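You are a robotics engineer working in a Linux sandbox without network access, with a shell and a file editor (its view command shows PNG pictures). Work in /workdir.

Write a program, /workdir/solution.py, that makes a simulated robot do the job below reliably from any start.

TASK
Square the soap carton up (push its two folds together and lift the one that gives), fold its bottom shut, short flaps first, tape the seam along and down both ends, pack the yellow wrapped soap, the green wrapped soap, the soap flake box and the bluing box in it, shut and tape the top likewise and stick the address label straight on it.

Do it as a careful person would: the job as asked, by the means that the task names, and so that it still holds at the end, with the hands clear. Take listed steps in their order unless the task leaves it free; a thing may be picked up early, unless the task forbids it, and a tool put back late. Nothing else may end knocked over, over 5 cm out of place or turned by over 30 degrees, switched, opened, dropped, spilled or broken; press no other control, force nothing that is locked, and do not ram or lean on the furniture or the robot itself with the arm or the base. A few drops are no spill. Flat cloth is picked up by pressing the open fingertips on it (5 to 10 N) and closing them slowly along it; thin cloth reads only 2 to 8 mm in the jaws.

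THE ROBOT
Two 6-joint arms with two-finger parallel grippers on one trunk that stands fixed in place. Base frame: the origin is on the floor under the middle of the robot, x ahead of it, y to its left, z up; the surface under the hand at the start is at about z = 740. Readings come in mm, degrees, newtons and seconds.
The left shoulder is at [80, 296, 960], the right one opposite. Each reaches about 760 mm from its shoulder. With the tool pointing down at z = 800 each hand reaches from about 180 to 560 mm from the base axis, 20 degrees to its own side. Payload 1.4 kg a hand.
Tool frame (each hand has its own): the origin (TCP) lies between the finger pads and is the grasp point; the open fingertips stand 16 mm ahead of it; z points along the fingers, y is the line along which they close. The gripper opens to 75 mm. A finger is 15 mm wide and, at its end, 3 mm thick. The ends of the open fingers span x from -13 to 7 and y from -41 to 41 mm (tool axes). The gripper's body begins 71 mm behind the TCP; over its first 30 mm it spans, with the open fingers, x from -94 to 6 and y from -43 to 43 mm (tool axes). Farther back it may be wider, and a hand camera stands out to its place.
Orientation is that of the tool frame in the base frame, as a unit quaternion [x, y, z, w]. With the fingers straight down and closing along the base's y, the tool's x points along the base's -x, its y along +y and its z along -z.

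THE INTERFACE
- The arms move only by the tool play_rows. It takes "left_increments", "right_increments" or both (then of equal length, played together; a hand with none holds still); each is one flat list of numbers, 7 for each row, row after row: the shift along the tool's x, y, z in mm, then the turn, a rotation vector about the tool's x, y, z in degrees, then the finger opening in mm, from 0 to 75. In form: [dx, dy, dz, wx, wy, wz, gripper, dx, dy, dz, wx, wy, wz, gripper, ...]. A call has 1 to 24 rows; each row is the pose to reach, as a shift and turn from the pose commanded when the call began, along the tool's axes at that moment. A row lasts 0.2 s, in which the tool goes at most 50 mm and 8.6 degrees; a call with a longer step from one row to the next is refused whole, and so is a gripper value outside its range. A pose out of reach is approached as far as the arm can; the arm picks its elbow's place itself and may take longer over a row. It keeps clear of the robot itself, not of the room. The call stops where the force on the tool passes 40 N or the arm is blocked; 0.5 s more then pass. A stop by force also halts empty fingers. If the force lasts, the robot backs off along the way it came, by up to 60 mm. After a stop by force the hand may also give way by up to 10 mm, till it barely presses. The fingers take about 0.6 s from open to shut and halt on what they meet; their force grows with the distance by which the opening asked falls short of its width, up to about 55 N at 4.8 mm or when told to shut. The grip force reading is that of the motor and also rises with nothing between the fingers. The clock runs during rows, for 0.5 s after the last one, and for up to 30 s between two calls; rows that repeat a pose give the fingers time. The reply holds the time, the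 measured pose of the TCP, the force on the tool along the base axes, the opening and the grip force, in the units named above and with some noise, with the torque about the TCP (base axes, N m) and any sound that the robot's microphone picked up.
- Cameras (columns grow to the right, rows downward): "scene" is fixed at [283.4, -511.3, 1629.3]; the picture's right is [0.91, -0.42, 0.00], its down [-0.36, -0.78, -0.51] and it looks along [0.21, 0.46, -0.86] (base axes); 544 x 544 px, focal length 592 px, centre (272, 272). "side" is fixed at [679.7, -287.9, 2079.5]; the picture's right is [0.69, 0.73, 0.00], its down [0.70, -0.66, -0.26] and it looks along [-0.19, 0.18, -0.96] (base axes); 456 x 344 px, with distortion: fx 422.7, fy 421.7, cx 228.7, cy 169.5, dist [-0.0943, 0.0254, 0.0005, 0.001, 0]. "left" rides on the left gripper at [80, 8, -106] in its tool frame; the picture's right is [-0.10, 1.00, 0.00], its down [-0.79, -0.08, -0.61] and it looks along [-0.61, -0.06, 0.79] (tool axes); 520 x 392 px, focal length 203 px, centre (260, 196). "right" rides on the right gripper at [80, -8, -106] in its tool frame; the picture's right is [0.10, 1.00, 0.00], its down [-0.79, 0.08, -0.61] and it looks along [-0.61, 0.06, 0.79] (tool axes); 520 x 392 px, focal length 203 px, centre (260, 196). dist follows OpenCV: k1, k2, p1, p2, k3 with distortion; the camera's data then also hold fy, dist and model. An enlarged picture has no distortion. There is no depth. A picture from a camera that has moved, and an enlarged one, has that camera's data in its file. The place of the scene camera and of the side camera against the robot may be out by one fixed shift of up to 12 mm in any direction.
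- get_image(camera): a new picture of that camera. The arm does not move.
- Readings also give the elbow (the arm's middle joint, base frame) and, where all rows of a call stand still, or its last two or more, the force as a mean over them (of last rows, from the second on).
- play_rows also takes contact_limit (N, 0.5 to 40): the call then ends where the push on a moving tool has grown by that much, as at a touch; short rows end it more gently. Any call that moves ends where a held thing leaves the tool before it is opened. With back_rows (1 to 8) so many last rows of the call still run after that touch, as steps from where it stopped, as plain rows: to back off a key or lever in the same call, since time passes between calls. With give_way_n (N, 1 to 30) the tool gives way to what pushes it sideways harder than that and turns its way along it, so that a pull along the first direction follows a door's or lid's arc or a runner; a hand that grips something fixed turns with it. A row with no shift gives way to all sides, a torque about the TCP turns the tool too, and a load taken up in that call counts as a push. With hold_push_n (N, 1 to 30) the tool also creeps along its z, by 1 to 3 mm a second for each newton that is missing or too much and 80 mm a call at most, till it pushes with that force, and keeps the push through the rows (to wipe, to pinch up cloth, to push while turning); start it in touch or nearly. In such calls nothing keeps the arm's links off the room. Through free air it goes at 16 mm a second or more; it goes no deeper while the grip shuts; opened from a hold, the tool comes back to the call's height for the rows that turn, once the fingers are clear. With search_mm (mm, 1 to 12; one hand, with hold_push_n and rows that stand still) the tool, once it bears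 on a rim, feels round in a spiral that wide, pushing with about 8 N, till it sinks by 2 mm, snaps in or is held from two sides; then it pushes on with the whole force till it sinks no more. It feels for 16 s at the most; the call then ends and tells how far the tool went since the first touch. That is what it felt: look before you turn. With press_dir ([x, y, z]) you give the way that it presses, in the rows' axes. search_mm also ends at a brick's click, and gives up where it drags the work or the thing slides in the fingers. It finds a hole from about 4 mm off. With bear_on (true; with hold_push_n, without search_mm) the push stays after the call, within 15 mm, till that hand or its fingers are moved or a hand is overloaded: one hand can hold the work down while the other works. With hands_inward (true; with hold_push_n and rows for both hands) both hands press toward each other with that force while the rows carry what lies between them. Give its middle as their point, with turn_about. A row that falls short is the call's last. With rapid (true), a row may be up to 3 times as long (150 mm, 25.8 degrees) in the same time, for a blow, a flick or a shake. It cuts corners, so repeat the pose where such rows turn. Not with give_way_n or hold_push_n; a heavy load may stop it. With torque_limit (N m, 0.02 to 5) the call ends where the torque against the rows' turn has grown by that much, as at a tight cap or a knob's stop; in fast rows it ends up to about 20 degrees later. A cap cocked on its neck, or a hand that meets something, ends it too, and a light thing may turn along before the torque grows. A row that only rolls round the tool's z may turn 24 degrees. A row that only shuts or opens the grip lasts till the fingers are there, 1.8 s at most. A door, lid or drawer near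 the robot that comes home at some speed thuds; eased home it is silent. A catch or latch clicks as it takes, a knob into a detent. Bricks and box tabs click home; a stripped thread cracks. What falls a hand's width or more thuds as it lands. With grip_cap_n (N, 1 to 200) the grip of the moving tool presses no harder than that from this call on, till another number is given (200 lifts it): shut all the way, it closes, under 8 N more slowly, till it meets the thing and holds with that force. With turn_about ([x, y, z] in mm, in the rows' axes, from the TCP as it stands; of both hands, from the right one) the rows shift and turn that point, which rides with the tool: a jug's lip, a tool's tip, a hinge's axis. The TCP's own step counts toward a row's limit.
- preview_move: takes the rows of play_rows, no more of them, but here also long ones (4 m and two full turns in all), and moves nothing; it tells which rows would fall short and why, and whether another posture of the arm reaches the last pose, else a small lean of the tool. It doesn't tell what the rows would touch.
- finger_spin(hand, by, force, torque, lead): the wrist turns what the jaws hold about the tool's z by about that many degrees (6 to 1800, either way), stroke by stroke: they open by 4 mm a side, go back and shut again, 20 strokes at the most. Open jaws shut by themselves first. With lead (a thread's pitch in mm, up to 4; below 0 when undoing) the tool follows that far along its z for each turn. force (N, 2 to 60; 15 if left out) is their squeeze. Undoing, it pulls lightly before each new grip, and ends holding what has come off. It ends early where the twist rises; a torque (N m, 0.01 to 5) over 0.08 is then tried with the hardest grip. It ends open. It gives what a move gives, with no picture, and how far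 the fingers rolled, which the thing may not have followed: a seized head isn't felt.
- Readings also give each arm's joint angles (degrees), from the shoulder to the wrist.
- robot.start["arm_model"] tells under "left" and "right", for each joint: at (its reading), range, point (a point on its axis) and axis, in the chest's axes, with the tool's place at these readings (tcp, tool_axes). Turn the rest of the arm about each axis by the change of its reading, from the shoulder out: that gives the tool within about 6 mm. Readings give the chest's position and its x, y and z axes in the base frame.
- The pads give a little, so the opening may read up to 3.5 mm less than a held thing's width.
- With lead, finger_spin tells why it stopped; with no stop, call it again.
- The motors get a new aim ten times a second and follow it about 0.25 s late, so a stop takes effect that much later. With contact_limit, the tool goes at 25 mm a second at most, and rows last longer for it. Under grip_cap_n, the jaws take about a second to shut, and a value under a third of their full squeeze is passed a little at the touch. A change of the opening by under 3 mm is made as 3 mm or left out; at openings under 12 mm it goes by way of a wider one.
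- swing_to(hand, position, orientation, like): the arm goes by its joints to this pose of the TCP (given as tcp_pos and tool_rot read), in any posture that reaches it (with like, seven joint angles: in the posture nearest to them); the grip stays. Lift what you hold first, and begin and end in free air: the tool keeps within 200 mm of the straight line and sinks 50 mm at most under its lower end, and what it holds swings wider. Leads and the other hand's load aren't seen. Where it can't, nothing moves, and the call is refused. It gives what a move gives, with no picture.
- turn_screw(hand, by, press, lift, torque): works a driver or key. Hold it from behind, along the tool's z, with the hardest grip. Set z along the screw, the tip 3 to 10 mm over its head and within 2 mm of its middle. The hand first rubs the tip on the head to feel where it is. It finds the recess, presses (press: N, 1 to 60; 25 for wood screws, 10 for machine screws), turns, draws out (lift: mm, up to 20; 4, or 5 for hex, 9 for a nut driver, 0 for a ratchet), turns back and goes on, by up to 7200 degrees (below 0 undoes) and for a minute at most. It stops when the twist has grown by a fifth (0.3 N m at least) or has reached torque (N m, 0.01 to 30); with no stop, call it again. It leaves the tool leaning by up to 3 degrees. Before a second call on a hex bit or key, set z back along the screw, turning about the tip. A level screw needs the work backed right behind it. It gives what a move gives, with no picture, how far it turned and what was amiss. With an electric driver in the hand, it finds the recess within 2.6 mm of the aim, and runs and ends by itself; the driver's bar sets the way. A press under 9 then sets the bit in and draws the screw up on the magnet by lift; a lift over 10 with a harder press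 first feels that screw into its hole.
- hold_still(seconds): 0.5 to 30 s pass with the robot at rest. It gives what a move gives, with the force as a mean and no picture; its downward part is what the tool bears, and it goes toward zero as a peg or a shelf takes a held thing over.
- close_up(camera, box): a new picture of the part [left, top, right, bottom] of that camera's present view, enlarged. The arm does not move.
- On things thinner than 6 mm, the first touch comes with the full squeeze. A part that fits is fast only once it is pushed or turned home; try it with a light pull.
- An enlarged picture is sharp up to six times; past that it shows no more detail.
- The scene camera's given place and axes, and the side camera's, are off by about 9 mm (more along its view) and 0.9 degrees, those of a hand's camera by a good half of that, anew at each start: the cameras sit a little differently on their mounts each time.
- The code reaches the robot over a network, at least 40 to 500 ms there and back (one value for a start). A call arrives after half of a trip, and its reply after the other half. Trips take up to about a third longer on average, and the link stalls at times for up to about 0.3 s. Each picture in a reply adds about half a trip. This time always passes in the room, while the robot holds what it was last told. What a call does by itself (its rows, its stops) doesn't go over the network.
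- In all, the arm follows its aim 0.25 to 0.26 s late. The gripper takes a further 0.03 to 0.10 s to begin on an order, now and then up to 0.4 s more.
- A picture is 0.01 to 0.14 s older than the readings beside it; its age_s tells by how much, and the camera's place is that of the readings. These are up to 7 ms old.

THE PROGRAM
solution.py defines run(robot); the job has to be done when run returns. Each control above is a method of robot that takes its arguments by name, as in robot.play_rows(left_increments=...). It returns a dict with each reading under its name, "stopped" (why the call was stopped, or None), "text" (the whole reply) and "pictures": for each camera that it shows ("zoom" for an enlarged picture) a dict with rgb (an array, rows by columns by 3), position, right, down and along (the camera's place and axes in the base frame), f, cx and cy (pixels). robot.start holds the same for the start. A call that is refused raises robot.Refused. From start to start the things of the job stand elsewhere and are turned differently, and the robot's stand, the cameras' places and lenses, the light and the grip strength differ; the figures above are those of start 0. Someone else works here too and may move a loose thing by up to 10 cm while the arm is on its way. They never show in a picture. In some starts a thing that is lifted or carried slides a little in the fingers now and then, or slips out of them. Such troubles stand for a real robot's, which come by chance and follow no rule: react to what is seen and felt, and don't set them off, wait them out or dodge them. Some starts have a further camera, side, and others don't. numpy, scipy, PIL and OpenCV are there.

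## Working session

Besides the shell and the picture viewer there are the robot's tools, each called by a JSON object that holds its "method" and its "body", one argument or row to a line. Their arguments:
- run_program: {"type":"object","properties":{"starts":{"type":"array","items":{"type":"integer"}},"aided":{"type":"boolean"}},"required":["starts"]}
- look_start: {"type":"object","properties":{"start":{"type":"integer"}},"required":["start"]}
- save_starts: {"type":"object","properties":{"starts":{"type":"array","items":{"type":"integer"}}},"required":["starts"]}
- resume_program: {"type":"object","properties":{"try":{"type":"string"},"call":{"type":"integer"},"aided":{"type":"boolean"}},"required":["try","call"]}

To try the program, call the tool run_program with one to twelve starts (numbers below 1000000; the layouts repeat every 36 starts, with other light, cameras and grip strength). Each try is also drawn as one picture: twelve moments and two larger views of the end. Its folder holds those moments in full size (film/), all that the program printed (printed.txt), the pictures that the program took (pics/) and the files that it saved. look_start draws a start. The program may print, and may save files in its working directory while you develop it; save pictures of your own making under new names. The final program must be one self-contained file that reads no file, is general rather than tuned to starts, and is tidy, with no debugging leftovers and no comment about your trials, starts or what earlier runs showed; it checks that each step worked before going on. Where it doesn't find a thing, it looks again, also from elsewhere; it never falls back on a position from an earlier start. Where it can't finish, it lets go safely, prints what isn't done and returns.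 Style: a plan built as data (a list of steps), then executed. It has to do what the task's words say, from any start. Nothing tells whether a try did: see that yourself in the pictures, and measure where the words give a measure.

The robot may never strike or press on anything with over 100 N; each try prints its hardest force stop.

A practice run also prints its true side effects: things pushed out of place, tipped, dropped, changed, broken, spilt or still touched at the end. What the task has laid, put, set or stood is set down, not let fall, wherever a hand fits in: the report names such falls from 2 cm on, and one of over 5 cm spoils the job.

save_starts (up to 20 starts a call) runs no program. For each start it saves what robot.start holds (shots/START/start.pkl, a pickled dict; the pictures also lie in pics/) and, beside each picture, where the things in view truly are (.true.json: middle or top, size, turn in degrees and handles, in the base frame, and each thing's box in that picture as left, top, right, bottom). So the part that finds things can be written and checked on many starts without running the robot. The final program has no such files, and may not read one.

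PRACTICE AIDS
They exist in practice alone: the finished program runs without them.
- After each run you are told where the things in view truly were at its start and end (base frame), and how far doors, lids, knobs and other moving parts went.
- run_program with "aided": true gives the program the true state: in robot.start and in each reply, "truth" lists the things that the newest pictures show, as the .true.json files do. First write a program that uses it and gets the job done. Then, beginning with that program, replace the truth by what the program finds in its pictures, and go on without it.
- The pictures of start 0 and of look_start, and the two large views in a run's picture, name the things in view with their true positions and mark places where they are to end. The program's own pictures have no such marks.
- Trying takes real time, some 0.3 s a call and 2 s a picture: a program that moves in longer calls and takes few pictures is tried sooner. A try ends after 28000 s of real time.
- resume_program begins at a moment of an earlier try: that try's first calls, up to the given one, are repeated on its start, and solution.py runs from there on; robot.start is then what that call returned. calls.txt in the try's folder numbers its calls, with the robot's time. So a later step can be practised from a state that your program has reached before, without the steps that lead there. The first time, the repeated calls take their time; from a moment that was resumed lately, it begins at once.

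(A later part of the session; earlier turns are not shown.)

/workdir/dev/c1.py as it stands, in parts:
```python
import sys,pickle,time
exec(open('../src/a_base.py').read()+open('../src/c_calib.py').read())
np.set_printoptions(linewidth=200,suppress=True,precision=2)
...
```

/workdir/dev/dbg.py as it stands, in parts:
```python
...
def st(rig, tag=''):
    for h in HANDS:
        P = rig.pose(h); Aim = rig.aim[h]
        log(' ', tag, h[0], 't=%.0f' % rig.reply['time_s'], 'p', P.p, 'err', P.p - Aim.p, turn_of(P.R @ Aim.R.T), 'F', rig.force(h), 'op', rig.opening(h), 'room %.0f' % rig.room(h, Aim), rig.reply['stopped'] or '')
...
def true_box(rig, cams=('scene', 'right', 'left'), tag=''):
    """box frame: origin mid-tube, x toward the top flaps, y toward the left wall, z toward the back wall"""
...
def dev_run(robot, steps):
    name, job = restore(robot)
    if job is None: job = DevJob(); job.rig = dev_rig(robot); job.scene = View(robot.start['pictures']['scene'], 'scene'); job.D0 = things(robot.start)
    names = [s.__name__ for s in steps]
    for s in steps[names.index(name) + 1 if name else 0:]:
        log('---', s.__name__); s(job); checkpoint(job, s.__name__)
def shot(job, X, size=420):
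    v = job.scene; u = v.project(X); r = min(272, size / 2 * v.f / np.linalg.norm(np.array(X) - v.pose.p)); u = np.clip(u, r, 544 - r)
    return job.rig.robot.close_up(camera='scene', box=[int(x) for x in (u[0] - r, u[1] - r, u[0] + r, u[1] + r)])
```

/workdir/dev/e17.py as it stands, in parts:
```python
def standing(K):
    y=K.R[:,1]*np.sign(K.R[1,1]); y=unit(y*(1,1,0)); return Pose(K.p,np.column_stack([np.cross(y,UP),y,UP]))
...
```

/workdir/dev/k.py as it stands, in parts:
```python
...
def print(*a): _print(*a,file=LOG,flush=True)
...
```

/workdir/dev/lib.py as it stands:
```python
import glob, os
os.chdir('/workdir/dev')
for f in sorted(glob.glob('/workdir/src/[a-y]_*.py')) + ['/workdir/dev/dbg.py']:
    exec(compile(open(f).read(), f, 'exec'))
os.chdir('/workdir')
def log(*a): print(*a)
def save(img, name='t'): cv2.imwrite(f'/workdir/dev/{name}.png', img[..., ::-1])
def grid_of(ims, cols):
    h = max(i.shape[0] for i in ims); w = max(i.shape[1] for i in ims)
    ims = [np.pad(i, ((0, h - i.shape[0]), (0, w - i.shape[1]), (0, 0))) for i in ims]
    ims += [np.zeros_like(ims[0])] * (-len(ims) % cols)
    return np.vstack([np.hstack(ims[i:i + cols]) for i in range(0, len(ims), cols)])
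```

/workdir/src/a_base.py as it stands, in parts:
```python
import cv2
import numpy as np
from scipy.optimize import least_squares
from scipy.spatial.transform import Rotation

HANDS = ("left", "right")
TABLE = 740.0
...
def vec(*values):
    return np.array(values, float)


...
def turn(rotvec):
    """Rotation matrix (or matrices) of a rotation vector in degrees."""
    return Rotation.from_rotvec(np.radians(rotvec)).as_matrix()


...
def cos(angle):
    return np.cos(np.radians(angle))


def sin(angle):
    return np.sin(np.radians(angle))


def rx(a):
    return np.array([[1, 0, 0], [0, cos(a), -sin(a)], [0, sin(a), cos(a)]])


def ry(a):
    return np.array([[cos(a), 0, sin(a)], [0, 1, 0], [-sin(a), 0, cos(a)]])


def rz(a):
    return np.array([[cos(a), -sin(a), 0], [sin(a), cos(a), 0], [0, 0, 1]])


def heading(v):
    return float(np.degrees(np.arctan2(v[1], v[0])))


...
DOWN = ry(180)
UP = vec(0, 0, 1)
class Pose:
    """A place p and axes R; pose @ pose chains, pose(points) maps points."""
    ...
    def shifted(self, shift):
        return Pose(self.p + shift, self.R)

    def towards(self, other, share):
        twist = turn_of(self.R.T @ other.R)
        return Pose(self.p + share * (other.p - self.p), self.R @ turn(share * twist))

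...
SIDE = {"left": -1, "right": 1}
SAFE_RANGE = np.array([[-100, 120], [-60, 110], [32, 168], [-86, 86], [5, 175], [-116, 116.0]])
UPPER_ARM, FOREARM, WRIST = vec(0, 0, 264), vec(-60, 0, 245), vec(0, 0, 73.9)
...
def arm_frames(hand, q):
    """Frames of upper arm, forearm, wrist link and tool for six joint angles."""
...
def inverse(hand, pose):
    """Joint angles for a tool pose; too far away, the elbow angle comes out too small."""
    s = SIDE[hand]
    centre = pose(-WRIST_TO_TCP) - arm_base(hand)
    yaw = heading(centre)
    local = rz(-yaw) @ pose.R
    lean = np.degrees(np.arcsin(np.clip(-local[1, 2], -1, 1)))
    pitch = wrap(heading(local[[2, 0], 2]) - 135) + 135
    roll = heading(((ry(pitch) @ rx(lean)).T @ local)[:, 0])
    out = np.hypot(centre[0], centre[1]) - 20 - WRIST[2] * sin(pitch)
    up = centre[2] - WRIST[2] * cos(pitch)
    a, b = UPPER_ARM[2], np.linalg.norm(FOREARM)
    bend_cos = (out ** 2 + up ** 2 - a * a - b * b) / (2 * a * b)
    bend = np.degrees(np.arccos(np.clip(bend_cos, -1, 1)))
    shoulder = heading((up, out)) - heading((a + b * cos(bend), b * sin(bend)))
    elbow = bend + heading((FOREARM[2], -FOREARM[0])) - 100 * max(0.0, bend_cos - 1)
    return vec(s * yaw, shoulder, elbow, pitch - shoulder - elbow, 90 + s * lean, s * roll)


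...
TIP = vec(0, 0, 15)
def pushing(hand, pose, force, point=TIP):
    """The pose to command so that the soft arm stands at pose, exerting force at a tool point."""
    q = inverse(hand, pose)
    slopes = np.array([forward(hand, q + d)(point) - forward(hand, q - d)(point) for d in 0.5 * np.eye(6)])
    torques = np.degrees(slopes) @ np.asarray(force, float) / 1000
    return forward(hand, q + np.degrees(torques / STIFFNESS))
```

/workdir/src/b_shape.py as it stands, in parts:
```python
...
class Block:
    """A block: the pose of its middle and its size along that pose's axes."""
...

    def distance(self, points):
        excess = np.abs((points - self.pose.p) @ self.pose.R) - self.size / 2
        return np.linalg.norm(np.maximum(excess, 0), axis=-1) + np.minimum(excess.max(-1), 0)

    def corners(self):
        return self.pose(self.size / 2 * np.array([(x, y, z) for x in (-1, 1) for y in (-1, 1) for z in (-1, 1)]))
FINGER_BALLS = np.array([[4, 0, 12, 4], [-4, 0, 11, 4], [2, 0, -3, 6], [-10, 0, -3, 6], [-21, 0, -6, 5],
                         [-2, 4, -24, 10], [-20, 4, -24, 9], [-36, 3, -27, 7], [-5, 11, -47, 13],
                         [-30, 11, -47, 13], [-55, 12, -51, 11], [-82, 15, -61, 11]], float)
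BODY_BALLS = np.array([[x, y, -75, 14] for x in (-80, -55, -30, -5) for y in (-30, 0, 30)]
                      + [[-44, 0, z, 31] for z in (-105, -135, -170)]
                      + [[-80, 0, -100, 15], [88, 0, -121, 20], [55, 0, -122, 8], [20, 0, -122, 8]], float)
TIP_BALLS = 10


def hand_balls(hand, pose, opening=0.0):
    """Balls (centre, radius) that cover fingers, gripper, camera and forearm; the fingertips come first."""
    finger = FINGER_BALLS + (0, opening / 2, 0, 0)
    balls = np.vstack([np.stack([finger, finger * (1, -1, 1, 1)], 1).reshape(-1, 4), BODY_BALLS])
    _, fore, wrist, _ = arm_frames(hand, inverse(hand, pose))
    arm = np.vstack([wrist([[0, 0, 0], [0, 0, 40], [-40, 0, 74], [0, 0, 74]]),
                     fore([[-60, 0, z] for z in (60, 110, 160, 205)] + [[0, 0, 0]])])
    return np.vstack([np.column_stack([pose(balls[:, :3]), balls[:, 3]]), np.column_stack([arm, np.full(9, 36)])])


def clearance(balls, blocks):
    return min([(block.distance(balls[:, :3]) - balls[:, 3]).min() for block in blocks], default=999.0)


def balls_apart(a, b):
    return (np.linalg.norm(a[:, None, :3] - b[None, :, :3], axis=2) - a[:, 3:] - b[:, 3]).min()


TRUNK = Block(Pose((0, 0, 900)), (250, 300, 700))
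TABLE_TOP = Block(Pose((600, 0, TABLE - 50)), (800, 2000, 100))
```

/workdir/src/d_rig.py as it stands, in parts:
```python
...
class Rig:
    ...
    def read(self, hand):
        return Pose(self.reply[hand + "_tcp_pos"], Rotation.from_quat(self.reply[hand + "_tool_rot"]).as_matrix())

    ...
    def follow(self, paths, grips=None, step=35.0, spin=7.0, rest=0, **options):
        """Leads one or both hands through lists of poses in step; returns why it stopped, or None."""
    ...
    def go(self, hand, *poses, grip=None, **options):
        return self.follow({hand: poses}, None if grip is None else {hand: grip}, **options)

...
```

View /workdir/dev/t.png

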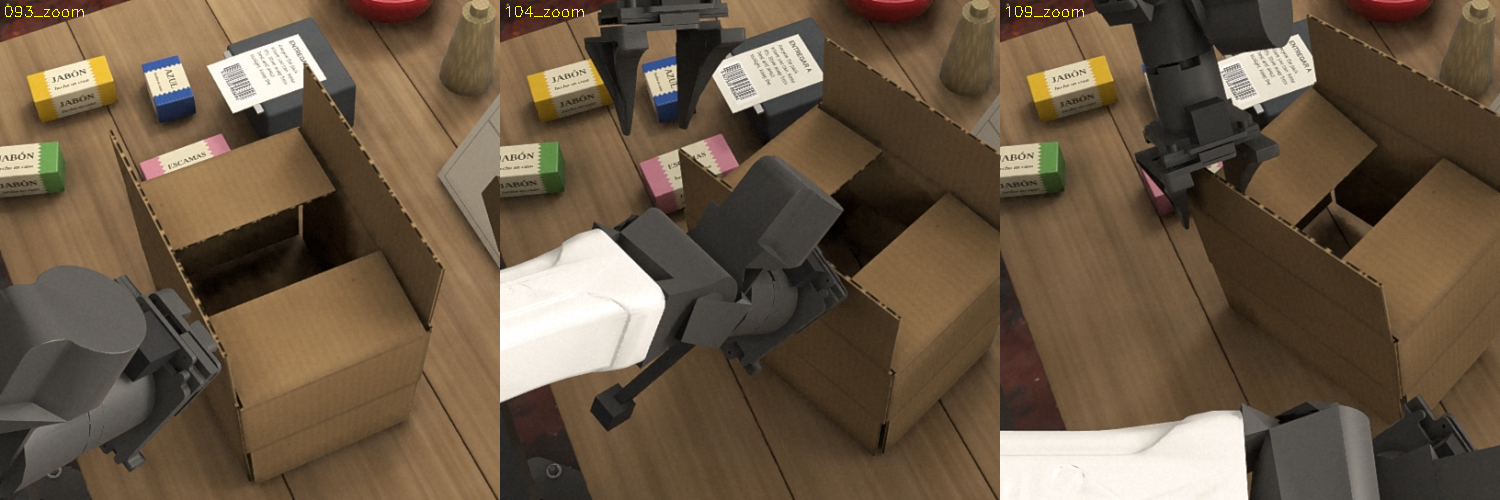

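```bash
cd /workdir
cat > src/e_plan.py <<'E'

# ---------------------------------------------------------------- choosing postures

class Stance:
    """Poses of one or both hands at one moment, with the work that their tips may touch."""

    def __init__(self, poses, work=(), openings=None, held=()):
        self.poses, self.work, self.openings, self.held = poses, list(work), openings or {}, held


def strain(rig, stance, obstacles):
    """How far joints and clearances fall short of what is comfortable; all zero if they don't."""
    parts, bodies = [], []
    for hand, pose in stance.poses.items():
        q = inverse(hand, pose) - rig.offsets[hand]
        parts.append(1.5 * (COMFORT - np.minimum(q - SAFE_RANGE[:, 0], SAFE_RANGE[:, 1] - q)))
        balls = hand_balls(hand, pose, stance.openings.get(hand, 0.0))
        near = np.minimum(12, 0.15 * np.linalg.norm(balls[:, :3] - pose(TIP), axis=1) - 4)
        near[:TIP_BALLS] = -4
        for blocks, wanted in ((stance.work + [TABLE_TOP], near), (list(obstacles) + [TRUNK], 14)):
            gaps = np.min([block.distance(balls[:, :3]) for block in blocks], axis=0) - balls[:, 3]
            parts.append(wanted - gaps)
        bodies.append(balls)
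    if len(stance.held):
        parts.append(10 + stance.held[:, 3] - np.min([b.distance(stance.held[:, :3]) for b in obstacles + [TRUNK]], 0))
        bodies[-1] = np.vstack([bodies[-1], stance.held])
    if len(bodies) == 2:
        a, b = bodies
        gaps = np.linalg.norm(a[:, None, :3] - b[None, :, :3], axis=2) - a[:, 3:] - b[:, 3]
        parts.append(25 - gaps.min(1))
    return np.maximum(np.concatenate(parts), 0)


COMFORT = vec(10, 10, 14, 10, 10, 12)


def tune(rig, stances_of, usual, leeway, obstacles=(), starts=()):
    """The numbers near the usual ones for which all stances are comfortable, and the worst strain left."""
    usual, leeway = np.array(usual, float), np.array(leeway, float)

    def residuals(x):
        return np.concatenate([x] + [strain(rig, s, list(obstacles)) for s in stances_of(usual + leeway * x)])

    best = None
    for first in (usual, *starts):
        fit = least_squares(residuals, (np.array(first) - usual) / leeway + 1e-3, diff_step=None, x_scale=1.0,
                            ftol=0.01, xtol=1e-3, max_nfev=25, method="trf")
        if best is None or fit.cost < best.cost:
            best = fit
        if best.fun[len(usual):].max() < 3:
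            break
    return usual + leeway * best.x, best.fun[len(usual):].max()


def leaning(frame, toward, left, spin):
    """Fingers down in a frame, the hand spun about them and then leant along its x and y."""
    return frame.R @ turn((-left, toward, 0)) @ rz(spin) @ DOWN
E
cat > src/f_carton.py <<'E'

# ---------------------------------------------------------------- the carton

BOARD, FLAP = 3.5, 86.0
HALF_LENGTH, HALF_WIDTH, SHORT_HINGE, LONG_HINGE = 121.75, 86.75, 47.0, 50.5
FLAPS = {"left": (0, 1), "right": (0, -1), "far": (1, 0), "near": (-1, 0)}


def flap_frame(box, flap, angle):
    """Frame on the hinge of an upper flap: x out of its outer face, z up the flap. box is the frame
    of the standing carton: in the middle of its walls, y along the seam to the left, z up."""
    x, y = FLAPS[flap]
    return box @ Pose((x * HALF_WIDTH, y * HALF_LENGTH, LONG_HINGE if x else SHORT_HINGE),
                      rz(heading((x, y))) @ ry(-angle))


def carton_blocks(box, angles, solid=True):
    """The standing carton as blocks: its walls down to the table, and the upper flaps at these angles."""
    depth = box.p[2] - TABLE
    blocks = [Block(flap_frame(box, f, a) @ Pose((0, 0, FLAP / 2)), (BOARD, 233 if FLAPS[f][0] else 163, FLAP))
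              for f, a in angles.items()]
    if solid:
        return blocks + [Block(box @ Pose((0, 0, (SHORT_HINGE - depth) / 2)), (177, 247, SHORT_HINGE + depth))]
    return blocks + [Block(flap_frame(box, f, 0) @ Pose((0, 0, -(depth + 50) / 2)),
                           (BOARD, 247 if FLAPS[f][0] else 177, depth + 50)) for f in FLAPS]


def fingertip(axes, normal, opening=0.0, side=0):
    """The point of a fingertip, in the tool frame, that meets a face with this outward normal."""
    return vec(0.5, side * (opening / 2 + 1), 13.5) - vec(6.5, 1.5, 2.5) * np.tanh(3 * axes.T @ normal)


def touching(axes, point, normal, gap=0.0, opening=0.0, side=0):
    return Pose(point + gap * normal - axes @ fingertip(axes, normal, opening, side), axes)
E
cat > dev/p1.py <<'E'
exec(open('/workdir/dev/lib.py').read())
class R0: offsets={h:np.zeros(6) for h in HANDS}
rig=R0()
def on_flap(box,flap,a,r,along,axes,gap=0,op=0,side=0):
    F=flap_frame(box,flap,a); return touching(axes,F((BOARD/2,along,r)),F.R[:,0],gap,op,side)
def long_stances(box):
    def poses(x,a,gap=0):
        k=a/90
        L=leaning(box,*(x[0:3]*(1-k)+x[3:6]*k)); R=leaning(box,*(x[6:9]*(1-k)+x[9:12]*k))
        return {'left':on_flap(box,'far',a,62,x[12],L,gap,45,1),'right':on_flap(box,'near',a,66,x[13],R,gap)}
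    def f(x):
        S=[Stance(poses(x,a),carton_blocks(box,dict(far=a,near=a,left=90,right=90)),{'left':45}) for a in (0,30,60,75,90)]
        p=poses(x,90); p['left']=on_flap(box,'far',90,62,x[12],leaning(box,0,x[14],-90),0,45,1)
        return S+[Stance(p,S[-1].work,{'left':45})]
    return poses,f
US=[10,40,-90, 30,35,-90, -45,-15,0, -30,-15,0, 70,40,35]; LW=[15,20,10,15,20,10,20,20,30,20,20,30,15,20,15]
if __name__=='__main__':
  for c in [(427,-95,2),(430,-150,30),(430,-220,15),(430,-220,30),(430,-300,30),(500,-220,30),(500,-300,30),(430,-220,45),(430,-300,45)]:
    box=Pose((c[0],c[1],876.5),rz(c[2])); t=time.time()
    x,w=tune(rig,long_stances(box)[1],US,LW); print(c,np.round(x).astype(int),round(w,1),round(time.time()-t,1))
E
python3 dev/p1.py
```

```text
(427, -95, 2) [ 10  40 -90  30  35 -90 -45 -15   0 -30 -15   0  70  40  35] 99.8 0.8
(430, -150, 30) [ 11  40 -90  30  35 -90 -45 -15   0 -30 -15   0  70  40  35] 0.0 2.5
(430, -220, 15) [ 10  40 -90  30  35 -90 -45 -15   0 -30 -15   0  70  40  35] 106.8 0.8
(430, -220, 30) [ 13  46 -90  30  39 -90 -45 -15   0 -30 -15   0  71  40  35] 0.0 5.3
(430, -300, 30) [ 10  40 -90  30  35 -90 -45 -15   0 -30 -15   0  70  40  35] 109.7 0.6
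(500, -220, 30) [ 10  40 -90  30  35 -90 -45 -15   0 -30 -15   0  70  40  35] 111.5 0.9
(500, -300, 30) [ 10  40 -90  30  35 -90 -45 -15   0 -30 -15   0  70  40  35] 170.4 0.7
(430, -220, 45) [ 11  40 -90  30  35 -90 -45 -15   0 -30 -15   0  70  40  35] 0.0 1.9
(430, -300, 45) [ 10  40 -90  30  35 -90 -45 -15   0 -30 -15   0  70  40  35] 95.2 0.9
```

```bash
cd /workdir && python3 - <<'E'
import re
s=open('src/a_base.py').read()
s=s.replace("import cv2\n","import math\n\nimport cv2\n")
s=s.replace('''    """Rotation matrix (or matrices) of a rotation vector in degrees."""
    return Rotation.from_rotvec(np.radians(rotvec)).as_matrix()''','''    """Rotation matrix of a rotation vector in degrees."""
    return cv2.Rodrigues(np.radians(np.asarray(rotvec, float)))[0]''')
s=s.replace('''    return np.cos(np.radians(angle))''','''    return math.cos(math.radians(angle))''').replace('''    return np.sin(np.radians(angle))''','''    return math.sin(math.radians(angle))''')
s=s.replace("return float(np.degrees(np.arctan2(v[1], v[0])))","return math.degrees(math.atan2(v[1], v[0]))")
s=s.replace("np.degrees(np.arcsin(np.clip(-local[1, 2], -1, 1)))","math.degrees(math.asin(min(1, max(-1, -local[1, 2]))))").replace("np.degrees(np.arccos(np.clip(bend_cos, -1, 1)))","math.degrees(math.acos(min(1, max(-1, bend_cos))))")
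s=s.replace("np.hypot(centre[0], centre[1])","math.hypot(centre[0], centre[1])").replace("np.linalg.norm(FOREARM)","math.hypot(FOREARM[0], FOREARM[2])")
s=s.replace("from scipy.optimize import least_squares\n","")
open('src/a_base.py','w').write(s)
s=open('src/b_shape.py').read()
s=s.replace('''def clearance(balls, blocks):
    return min([(block.distance(balls[:, :3]) - balls[:, 3]).min() for block in blocks], default=999.0)


def balls_apart(a, b):
    return (np.linalg.norm(a[:, None, :3] - b[None, :, :3], axis=2) - a[:, 3:] - b[:, 3]).min()
''','''def clearances(balls, blocks):
    """For each ball, its distance from the nearest of the blocks."""
    places, axes, sizes = (np.array(v) for v in zip(*[(b.pose.p, b.pose.R, b.size) for b in blocks]))
    excess = np.abs((balls[:, :3] - places[:, None]) @ axes) - sizes[:, None] / 2
    return (np.sqrt((np.maximum(excess, 0) ** 2).sum(2)) + np.minimum(excess.max(2), 0)).min(0) - balls[:, 3]


def balls_apart(a, b):
    return (cdist(a[:, :3], b[:, :3]) - b[:, 3]).min(1) - a[:, 3]
''')
s=s.replace('''    def distance(self, points):
        excess = np.abs((points - self.pose.p) @ self.pose.R) - self.size / 2
        return np.linalg.norm(np.maximum(excess, 0), axis=-1) + np.minimum(excess.max(-1), 0)

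''','')
s=s.replace('''def hand_balls(hand, pose, opening=0.0):
    """Balls (centre, radius) that cover fingers, gripper, camera and forearm; the fingertips come first."""
    finger = FINGER_BALLS + (0, opening / 2, 0, 0)
    balls = np.vstack([np.stack([finger, finger * (1, -1, 1, 1)], 1).reshape(-1, 4), BODY_BALLS])
    _, fore, wrist, _ = arm_frames(hand, inverse(hand, pose))
    arm = np.vstack([wrist([[0, 0, 0], [0, 0, 40], [-40, 0, 74], [0, 0, 74]]),
                     fore([[-60, 0, z] for z in (60, 110, 160, 205)] + [[0, 0, 0]])])
    return np.vstack([np.column_stack([pose(balls[:, :3]), balls[:, 3]]), np.column_stack([arm, np.full(9, 36)])])
''','''def placed(pose, balls):
    return np.column_stack([pose(balls[:, :3]), balls[:, 3]])


@functools.lru_cache(maxsize=None)
def gripper_balls(opening):
    finger = FINGER_BALLS + (0, opening / 2, 0, 0)
    return np.vstack([np.stack([finger, finger * (1, -1, 1, 1)], 1).reshape(-1, 4), BODY_BALLS])


def hand_balls(hand, pose, opening, q):
    """Balls (centre, radius) that cover fingers, gripper, camera and forearm; the fingertips come first."""
    _, fore, wrist, _ = arm_frames(hand, q)
    return np.vstack([placed(pose, gripper_balls(opening)), placed(wrist, WRIST_BALLS), placed(fore, ARM_BALLS)])
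''')
s=s.replace("TIP_BALLS = 10\n","""WRIST_BALLS = np.array([[0, 0, 0, 38], [0, 0, 40, 34], [-50, 0, 74, 34], [0, 0, 74, 34]], float)
ARM_BALLS = np.array([[-60, 0, z, 36] for z in (60, 110, 160, 205)] + [[0, 0, 0, 48]], float)
""")
open('src/b_shape.py','w').write(s)
s=open('src/a_base.py').read()
s=s.replace("import math\n","import functools\nimport math\n").replace("from scipy.spatial.transform","from scipy.spatial.distance import cdist\nfrom scipy.spatial.transform")
open('src/a_base.py','w').write(s)
s=open('src/e_plan.py').read()
a=s.index('def strain'); b=s.index('def leaning')
s=s[:a]+'''COMFORT = vec(10, 10, 14, 10, 10, 12)


def strain(rig, stance, obstacles):
    """How far joints and clearances fall short of what is comfortable; all zero if they don't."""
    parts, bodies = [], []
    for hand, pose in stance.poses.items():
        q, opening = inverse(hand, pose), stance.openings.get(hand, 0)
        parts.append(1.5 * (COMFORT - np.minimum(q - SAFE_RANGE[:, 0], SAFE_RANGE[:, 1] - q)))
        bodies.append(hand_balls(hand, pose, opening, q))
        behind_tips = np.linalg.norm(gripper_balls(opening)[:, [0, 2]] - (0, 15), axis=1)
        wanted = np.r_[np.clip(0.17 * behind_tips - 5, -5, 12), np.full(9, 15)]
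        parts.append(wanted - clearances(bodies[-1], stance.work + [TABLE_TOP]))
        parts.append(14 - clearances(bodies[-1], obstacles + [TRUNK]))
    if len(stance.held):
        parts.append(10 - clearances(stance.held, obstacles + [TRUNK]))
        bodies[-1] = np.vstack([bodies[-1], stance.held])
    if len(bodies) == 2:
        parts.append(25 - balls_apart(*bodies))
    return np.maximum(np.concatenate(parts), 0)


def minimise(residuals, x, rounds=14, longest=1.5):
    """Damped Gauss-Newton steps on the sum of squares; gives the numbers and their residuals."""
    now, damping = residuals(x), 1.0
    for _ in range(rounds):
        slopes = np.array([residuals(x + d) - now for d in 0.02 * np.eye(len(x))]).T / 0.02
        for _ in range(5):
            step = np.linalg.solve(slopes.T @ slopes + damping * np.eye(len(x)), -slopes.T @ now)
            step *= min(1.0, longest / (np.abs(step).max() + 1e-9))
            after = residuals(x + step)
            if after @ after < now @ now:
                break
            damping, longest = 5 * damping, 0.6 * np.abs(step).max()
        else:
            break
        gain, x, now, damping = now @ now - after @ after, x + step, after, damping / 3
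        if gain < 0.3 + 0.01 * (now @ now):
            break
    return x, now


def tune(rig, stances_of, usual, leeway, obstacles=(), starts=()):
    """The numbers near the usual ones for which all stances are comfortable, and the worst strain left."""
    usual, leeway, best = np.array(usual, float), np.array(leeway, float), None

    def residuals(x):
        return np.concatenate([2 * x] + [strain(rig, s, list(obstacles)) for s in stances_of(usual + leeway * x)])

    for first in (usual, *starts):
        x, left = minimise(residuals, (np.array(first) - usual) / leeway)
        if best is None or left @ left < best[0]:
            best = left @ left, usual + leeway * x, left[len(x):].max()
        if best[2] < 3:
            break
    return best[1:]


'''+s[b:]
open('src/e_plan.py','w').write(s)
E
python3 dev/p1.py
```

```text
(427, -95, 2) [ 19  71 -99  16  39 -85 -45 -15   0 -30 -15   0  92  40  35] 0.7 1.9
(430, -150, 30) [ 12  40 -90  30  35 -90 -45 -15   0 -30 -15   0  69  40  28] 0.1 0.9
(430, -220, 15) [ 12  56 -91  26  49 -91 -45 -15   0 -30 -15   0  74  40  39] 0.4 2.5
(430, -220, 30) [ 11  45 -90  31  42 -90 -45 -15   0 -30 -15   0  69  40  34] 0.6 0.8
(430, -300, 30) [  22   41  -98   29   32 -101  -45  -15    0  -30  -15    0  151   40   30] 8.3 1.9
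(500, -220, 30) [  25   47 -100   11   29 -107  -45  -15    0  -30  -15    0  142   40   32] 2.5 2.4
(500, -300, 30) [  34   40 -116   33   25 -123  -45  -15    0  -30  -15    0  224   40   24] 3.0 2.3
(430, -220, 45) [ 12  41 -90  30  36 -90 -45 -15   0 -30 -15   0  56  40  36] 3.7 1.3
(430, -300, 45) [ 14  61 -91  37  55 -93 -47  -9   1 -30 -15   0  13  39  61] 9.8 2.5
```

```bash
cd /workdir && cat > dev/e20.py <<'E'
def on_flap(box,flap,a,r,along,axes,gap=0,op=0,side=0):
    F=flap_frame(box,flap,a); return touching(axes,F((BOARD/2,along,r)),F.R[:,0],gap,op,side)
def long_stances(box):
    def poses(x,a,gap=0):
        k=a/90
        L=leaning(box,*(x[0:3]*(1-k)+x[3:6]*k)); R=leaning(box,*(x[6:9]*(1-k)+x[9:12]*k))
        return {'left':on_flap(box,'far',a,62,min(95,x[12]),L,gap,45,1),'right':on_flap(box,'near',a,66,x[13],R,gap)}
    def f(x):
        S=[Stance(poses(x,a,g),carton_blocks(box,dict(far=a,near=a,left=90,right=90)),{'left':45}) for a,g in ((0,15),(0,0),(30,0),(60,0),(75,0),(90,0))]
        p=poses(x,90); p['left']=on_flap(box,'far',90,62,min(95,x[12]),leaning(box,0,x[14],-90),0,45,1)
        return S+[Stance(p,S[-1].work,{'left':45})]
    return poses,f
US=[10,40,-90, 30,35,-90, -45,-15,0, -30,-15,0, 70,20,35]; LW=[15,20,10,15,20,10,20,20,30,20,20,30,15,20,15]
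def s_long(job):
    rig=job.rig; K,D=true_box(rig); box=standing(K)
    poses,f=long_stances(box); x,w=tune(rig,f,US,LW); log(x,w)
    def P(a,F):
        p=poses(x,a)
        return {h:pushing(h,p[h],-F*flap_frame(box,fl,a).R[:,0],vec(0,23*(h=='left'),14)) for h,fl in (('left','far'),('right','near'))}
    up={h:Pose(box((-30,-SIDE[h]*160,140)),box.R@rx(SIDE[h]*50)@DOWN) for h in HANDS}
    rig.follow({h:[up[h]] for h in HANDS},{'left':45})
    p=poses(x,0,15)
    rig.follow({'left':[p['left'].shifted(box.R@vec(0,90,10)),p['left']],'right':[p['right'].shifted(box.R@vec(-10,-150,10)),p['right']]}); st(rig,'ready'); shot(job,K.p+vec(0,0,60))
    for a0,a1 in ((0,30),(30,60),(60,90)):
        ps=[P(a,4.5*min(1,a/50)) for a in np.linspace(a0,a1,4)]
        rig.follow({h:[p[h] for p in ps] for h in HANDS},step=15,rest=1); true_box(rig,tag=a1); st(rig)
    rig.follow({h:[P(90,6)[h]] for h in HANDS},rest=1); true_box(rig); shot(job,K.p+vec(0,0,60))
    flat=on_flap(box,'far',90,62,min(95,x[12]),leaning(box,0,x[14],-90),0,45,1); a=poses(x,90)['left']
    pt=vec(0,23,14)
    roll=[]
    for k in np.linspace(0,1,6):
        R=a.towards(flat,k).R; roll.append(pushing('left',on_flap(box,'far',90,62,min(95,x[12]),R,0,45,1),-6*UP,pt))
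    rig.go('left',*roll,pushing('left',flat,-12*UP),step=15,spin=4,rest=1); true_box(rig,tag='straddle'); st(rig)
    p=poses(x,90,40)['right']
    rig.go('right',p,p.shifted((0,-200,0))); true_box(rig,tag='alone'); shot(job,K.p+vec(0,0,60)); job.hold=flat
def s_deep(job): pass
def run(robot): dev_run(robot,[s_deep,s_long])
E
python3 - <<'E'
exec(open('/workdir/dev/lib.py').read())
print(leaning(Pose(),0,0,-90), leaning(Pose(),20,30,0)[:,2])
E
./mk dev/sq.py dev/e17.py dev/e20.py
```

```text
[[-0.  1.  0.]
 [ 1.  0. -0.]
 [-0.  0. -1.]] [-0.3 -0.5 -0.8]
15:41:15
```

{"method": "resume_program", "body": {
  "try": "032_start0",
  "call": 68,
  "aided": true
}}

```text
start 0: the program ran to its end; ended at 149 s after 19 calls; force stops 0; side effects: soap carton back bottom is still touched; picture: runs/033_start0/film.png
truly, at the start (base frame, mm): soap carton middle [400.0, -65.0, 742.0], turned -90.0 degrees; wrapped soap middle [345.0, 318.0, 759.0], turned -5.0 degrees; soap carton inside top [355.0, -65.0, 828.0], turned -90.0 degrees; wrapped soap middle [252.0, 228.0, 759.0], turned -19.0 degrees; soap flake box middle [425.0, 140.0, 759.0], turned 0.0 degrees; bluing box middle [449.0, 272.0, 756.0], turned -96.0 degrees; address label middle [545.0, 195.0, 815.0], turned -90.0 degrees; soap carton left bottom flap middle [310.0, -30.0, 749.0], turned to 0.0 degrees (shut 90.0, open 0.0); soap carton front bottom flap middle [306.0, -65.0, 742.0], turned to 0.0 degrees (shut 90.0, open 0.0); soap carton left wall middle [400.0, -30.0, 749.0], turned to 2.0 degrees (shut 90.0, open 0.0); soap carton left top flap middle [490.0, -30.0, 749.0], turned to 0.0 degrees (shut 90.0, open 0.0); soap carton back bottom flap middle [306.0, -235.0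, 752.0], turned to 0.0 degrees (shut 90.0, open 0.0); soap carton front top flap middle [494.0, -65.0, 742.0], turned to 0.0 degrees (shut 90.0, open 0.0); soap carton back wall middle [400.0, -235.0, 752.0], turned to 178.0 degrees (shut 90.0, open 0.0); soap carton right bottom flap middle [310.0, -270.0, 745.0], turned to -0.0 degrees (shut 90.0, open 0.0); label feeder middle [571.0, 195.0, 777.0], turned -90.0 degrees
truly, at the end (base frame, mm): soap carton middle [374.0, -171.0, 876.0], turned -59.0 degrees; wrapped soap middle [345.0, 318.0, 759.0], turned -5.0 degrees; soap carton inside top [449.0, -127.0, 921.0], turned -59.0 degrees; wrapped soap middle [252.0, 228.0, 759.0], turned -19.0 degrees; soap flake box middle [425.0, 140.0, 759.0], turned 0.0 degrees; bluing box middle [449.0, 272.0, 756.0], turned -96.0 degrees; address label middle [545.0, 195.0, 815.0], turned -90.0 degrees; soap carton left bottom flap middle [408.0, -57.0, 927.0], turned to 85.1 degrees (shut 90.0, open 0.0); soap carton back bottom flap middle [514.0, -83.0, 969.0], turned to 11.4 degrees (shut 90.0, open 0.0); soap carton left wall middle [385.0, -20.0, 876.0], turned to 91.4 degrees (shut 90.0, open 0.0); soap carton back wall middle [521.0, -79.0, 876.0], turned to 88.6 degrees (shut 90.0, open 0.0); soap carton front bottom flap middle [380.0, -168.0, 970.0], turned to 8.7 degrees (shut 90.0, open 0.0); soap carton right bottom flap middle [487.0, -193.0, 926.0], turned to 86.6 degrees (shut 90.0, open 0.0); soap carton left top flap middle [385.0, -20.0, 786.0], turned to -0.0 degrees (shut 90.0, open 0.0); soap carton right wall middle [510.0, -230.0, 876.0], turned to 91.4 degrees (shut 90.0, open 0.0); soap carton back top flap middle [524.0, -77.0, 783.0], turned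 to -5.0 degrees (shut 90.0, open 0.0)
truly, parts that move: soap carton left bottom flap turns from 90 (shut) to 0 (open) degrees: 0 at the start, 0 to 146.7 on the way, 85.1 at the end; soap carton front bottom flap turns from 90 (shut) to 0 (open) degrees: 0 at the start, -1.4 to 20.1 on the way, 8.7 at the end; soap carton left wall turns from 90 (shut) to 0 (open) degrees: 2 at the start, 2 to 91.4 on the way, 91.4 at the end; soap carton left top flap turns from 90 (shut) to 0 (open) degrees: 0 at the start, 0 to 0 on the way, -0 at the end; soap carton back bottom flap turns from 90 (shut) to 0 (open) degrees: 0 at the start, -1.5 to 18.8 on the way, 11.4 at the end; soap carton front top flap turns from 90 (shut) to 0 (open) degrees: 0 at the start, -4.2 to 1.6 on the way, -4.2 at the end; soap carton back wall turns from 90 (shut) to 0 (open) degrees: 178 at the start, 88.6 to 178 on the way, 88.6 at the end; soap carton right bottom flap turns from 90 (shut) to 0 (open) degrees: -0 at the start, -0 to 149.2 on the way, 86.6 at the end
```

```bash
cd /workdir && ./last 3 500 zoom 3; cat $(ls -d runs/*| tail -1)/calls.txt | grep hold | tail -1
```

```text
15:42:20
runs/033_start0
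RESTORED s_deep /workdir/dev/ck/117.60_387_389.pkl 1.0
--- s_long
  BOX  [426.8 -95.  876. ] top [   0.    0. -100.] left [ -3. 100.   0.] walls 87.7 {'bbf': -1.4, 'fbf': -1.2, 'lbf': 85.1, 'rbf': 87.1}
[ 11.9  67.6 -91.1  20.   46.1 -89.9 -45.  -15.    0.  -30.  -15.    0.   68.9  20.   35. ] 0.7744881945680646
  ready l t=128 p [507.6  -9.3 996.4] err [-1.1 -0.8 -2.7] [ 0.1  0.4 -0.2] F [3.1 0.5 1. ] op 45.5 room 14 
  ready r t=128 p [ 304.9 -122.3  997.2] err [-3.7 -1.  -2.1] [-0.5  0.4 -0. ] F [-1.7 -3.1 -3.4] op 0.0 room 35 
  BOX 30 [ 442.2 -116.2  876. ] top [   0.    0. -100.] left [-45.  89.   0.] walls 88.1 {'bbf': 7.3, 'fbf': 5.4, 'ftf': 1.2, 'lbf': 85.1, 'rbf': 87.0}
   l t=131 p [473.1  -6.6 995.6] err [22.8  5.5  4.5] [-1.  -5.2  1.1] F [2.4 2.3 0.2] op 45.9 room 18 
   r t=131 p [ 350.5 -130.4  980.6] err [-15.1  -8.6 -13.9] [-2.   4.   0.3] F [-5.5 -2.4 -1.9] op 0.0 room 47 
  BOX 60 [ 448.5 -114.8  876. ] top [   0.    0. -100.] left [-47.  88.   0.] walls 88.5 {'bbf': 14.7, 'fbf': 12.3, 'lbf': 85.3, 'rbf': 86.9}
   l t=134 p [468.7  -6.5 988.2] err [42.5  1.9 28.2] [ -5.  -11.5   1.3] F [5.6 3.5 6.1] op 45.9 room 11 
   r t=134 p [ 362.9 -137.9  955. ] err [-26.4 -11.9  -8.8] [-2.5  5.5  0.7] F [-10.   -3.8   2.7] op 0.0 room 53 
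  BOX 90 [ 459.8 -110.8  876. ] top [   0.    0. -100.] left [-49.  87.   0.] walls 88.9 {'bbf': 18.8, 'fbf': 19.9, 'ftf': -4.1, 'lbf': 85.7, 'rbf': 86.8}
   l t=136 p [479.1  -3.1 970.3] err [49.   4.8 40.3] [ -5.4 -13.3   1.9] F [0.7 6.5 7.2] op 45.9 room 7 
   r t=136 p [ 372.  -136.   937.6] err [-17.5  -8.4  11.4] [-1.1  2.1  0.5] F [-9.8 -4.9  8.4] op 0.0 room 50 
  BOX  [ 459.8 -110.8  876. ] top [   0.    0. -100.] left [-49.  87.   0.] walls 88.9 {'bbf': 15.8, 'fbf': 20.1, 'ftf': -4.1, 'lbf': 85.7, 'rbf': 86.8}
  BOX straddle [ 460.5 -110.8  876. ] top [   0.    0. -100.] left [-49.  87.   0.] walls 88.9 {'bbf': 15.3, 'fbf': 20.1, 'ftf': -4.2, 'lbf': 85.7, 'rbf': 86.8}
   l t=143 p [480.   -3.9 949.4] err [76.4 -9.7 56.1] [ -7.  -18.6   1.9] F [ 9.2  1.5 12.3] op 46.6 room 27 
   r t=143 p [ 372.1 -136.   937.1] err [-12.3  -5.4  16.7] [-0.4  0.7  0.5] F [-7.5 -4.7 12.5] op 0.0 room 49 
  BOX alone [ 447.8 -125.   876. ] top [   0.    0. -100.] left [-51.  86.   0.] walls 91.4 {'bbf': 11.4, 'btf': -4.9, 'fbf': 8.7, 'lbf': 85.1, 'rbf': 86.6}
CHECKPOINT s_long t=148.80
87 148.8 s hold_still
```

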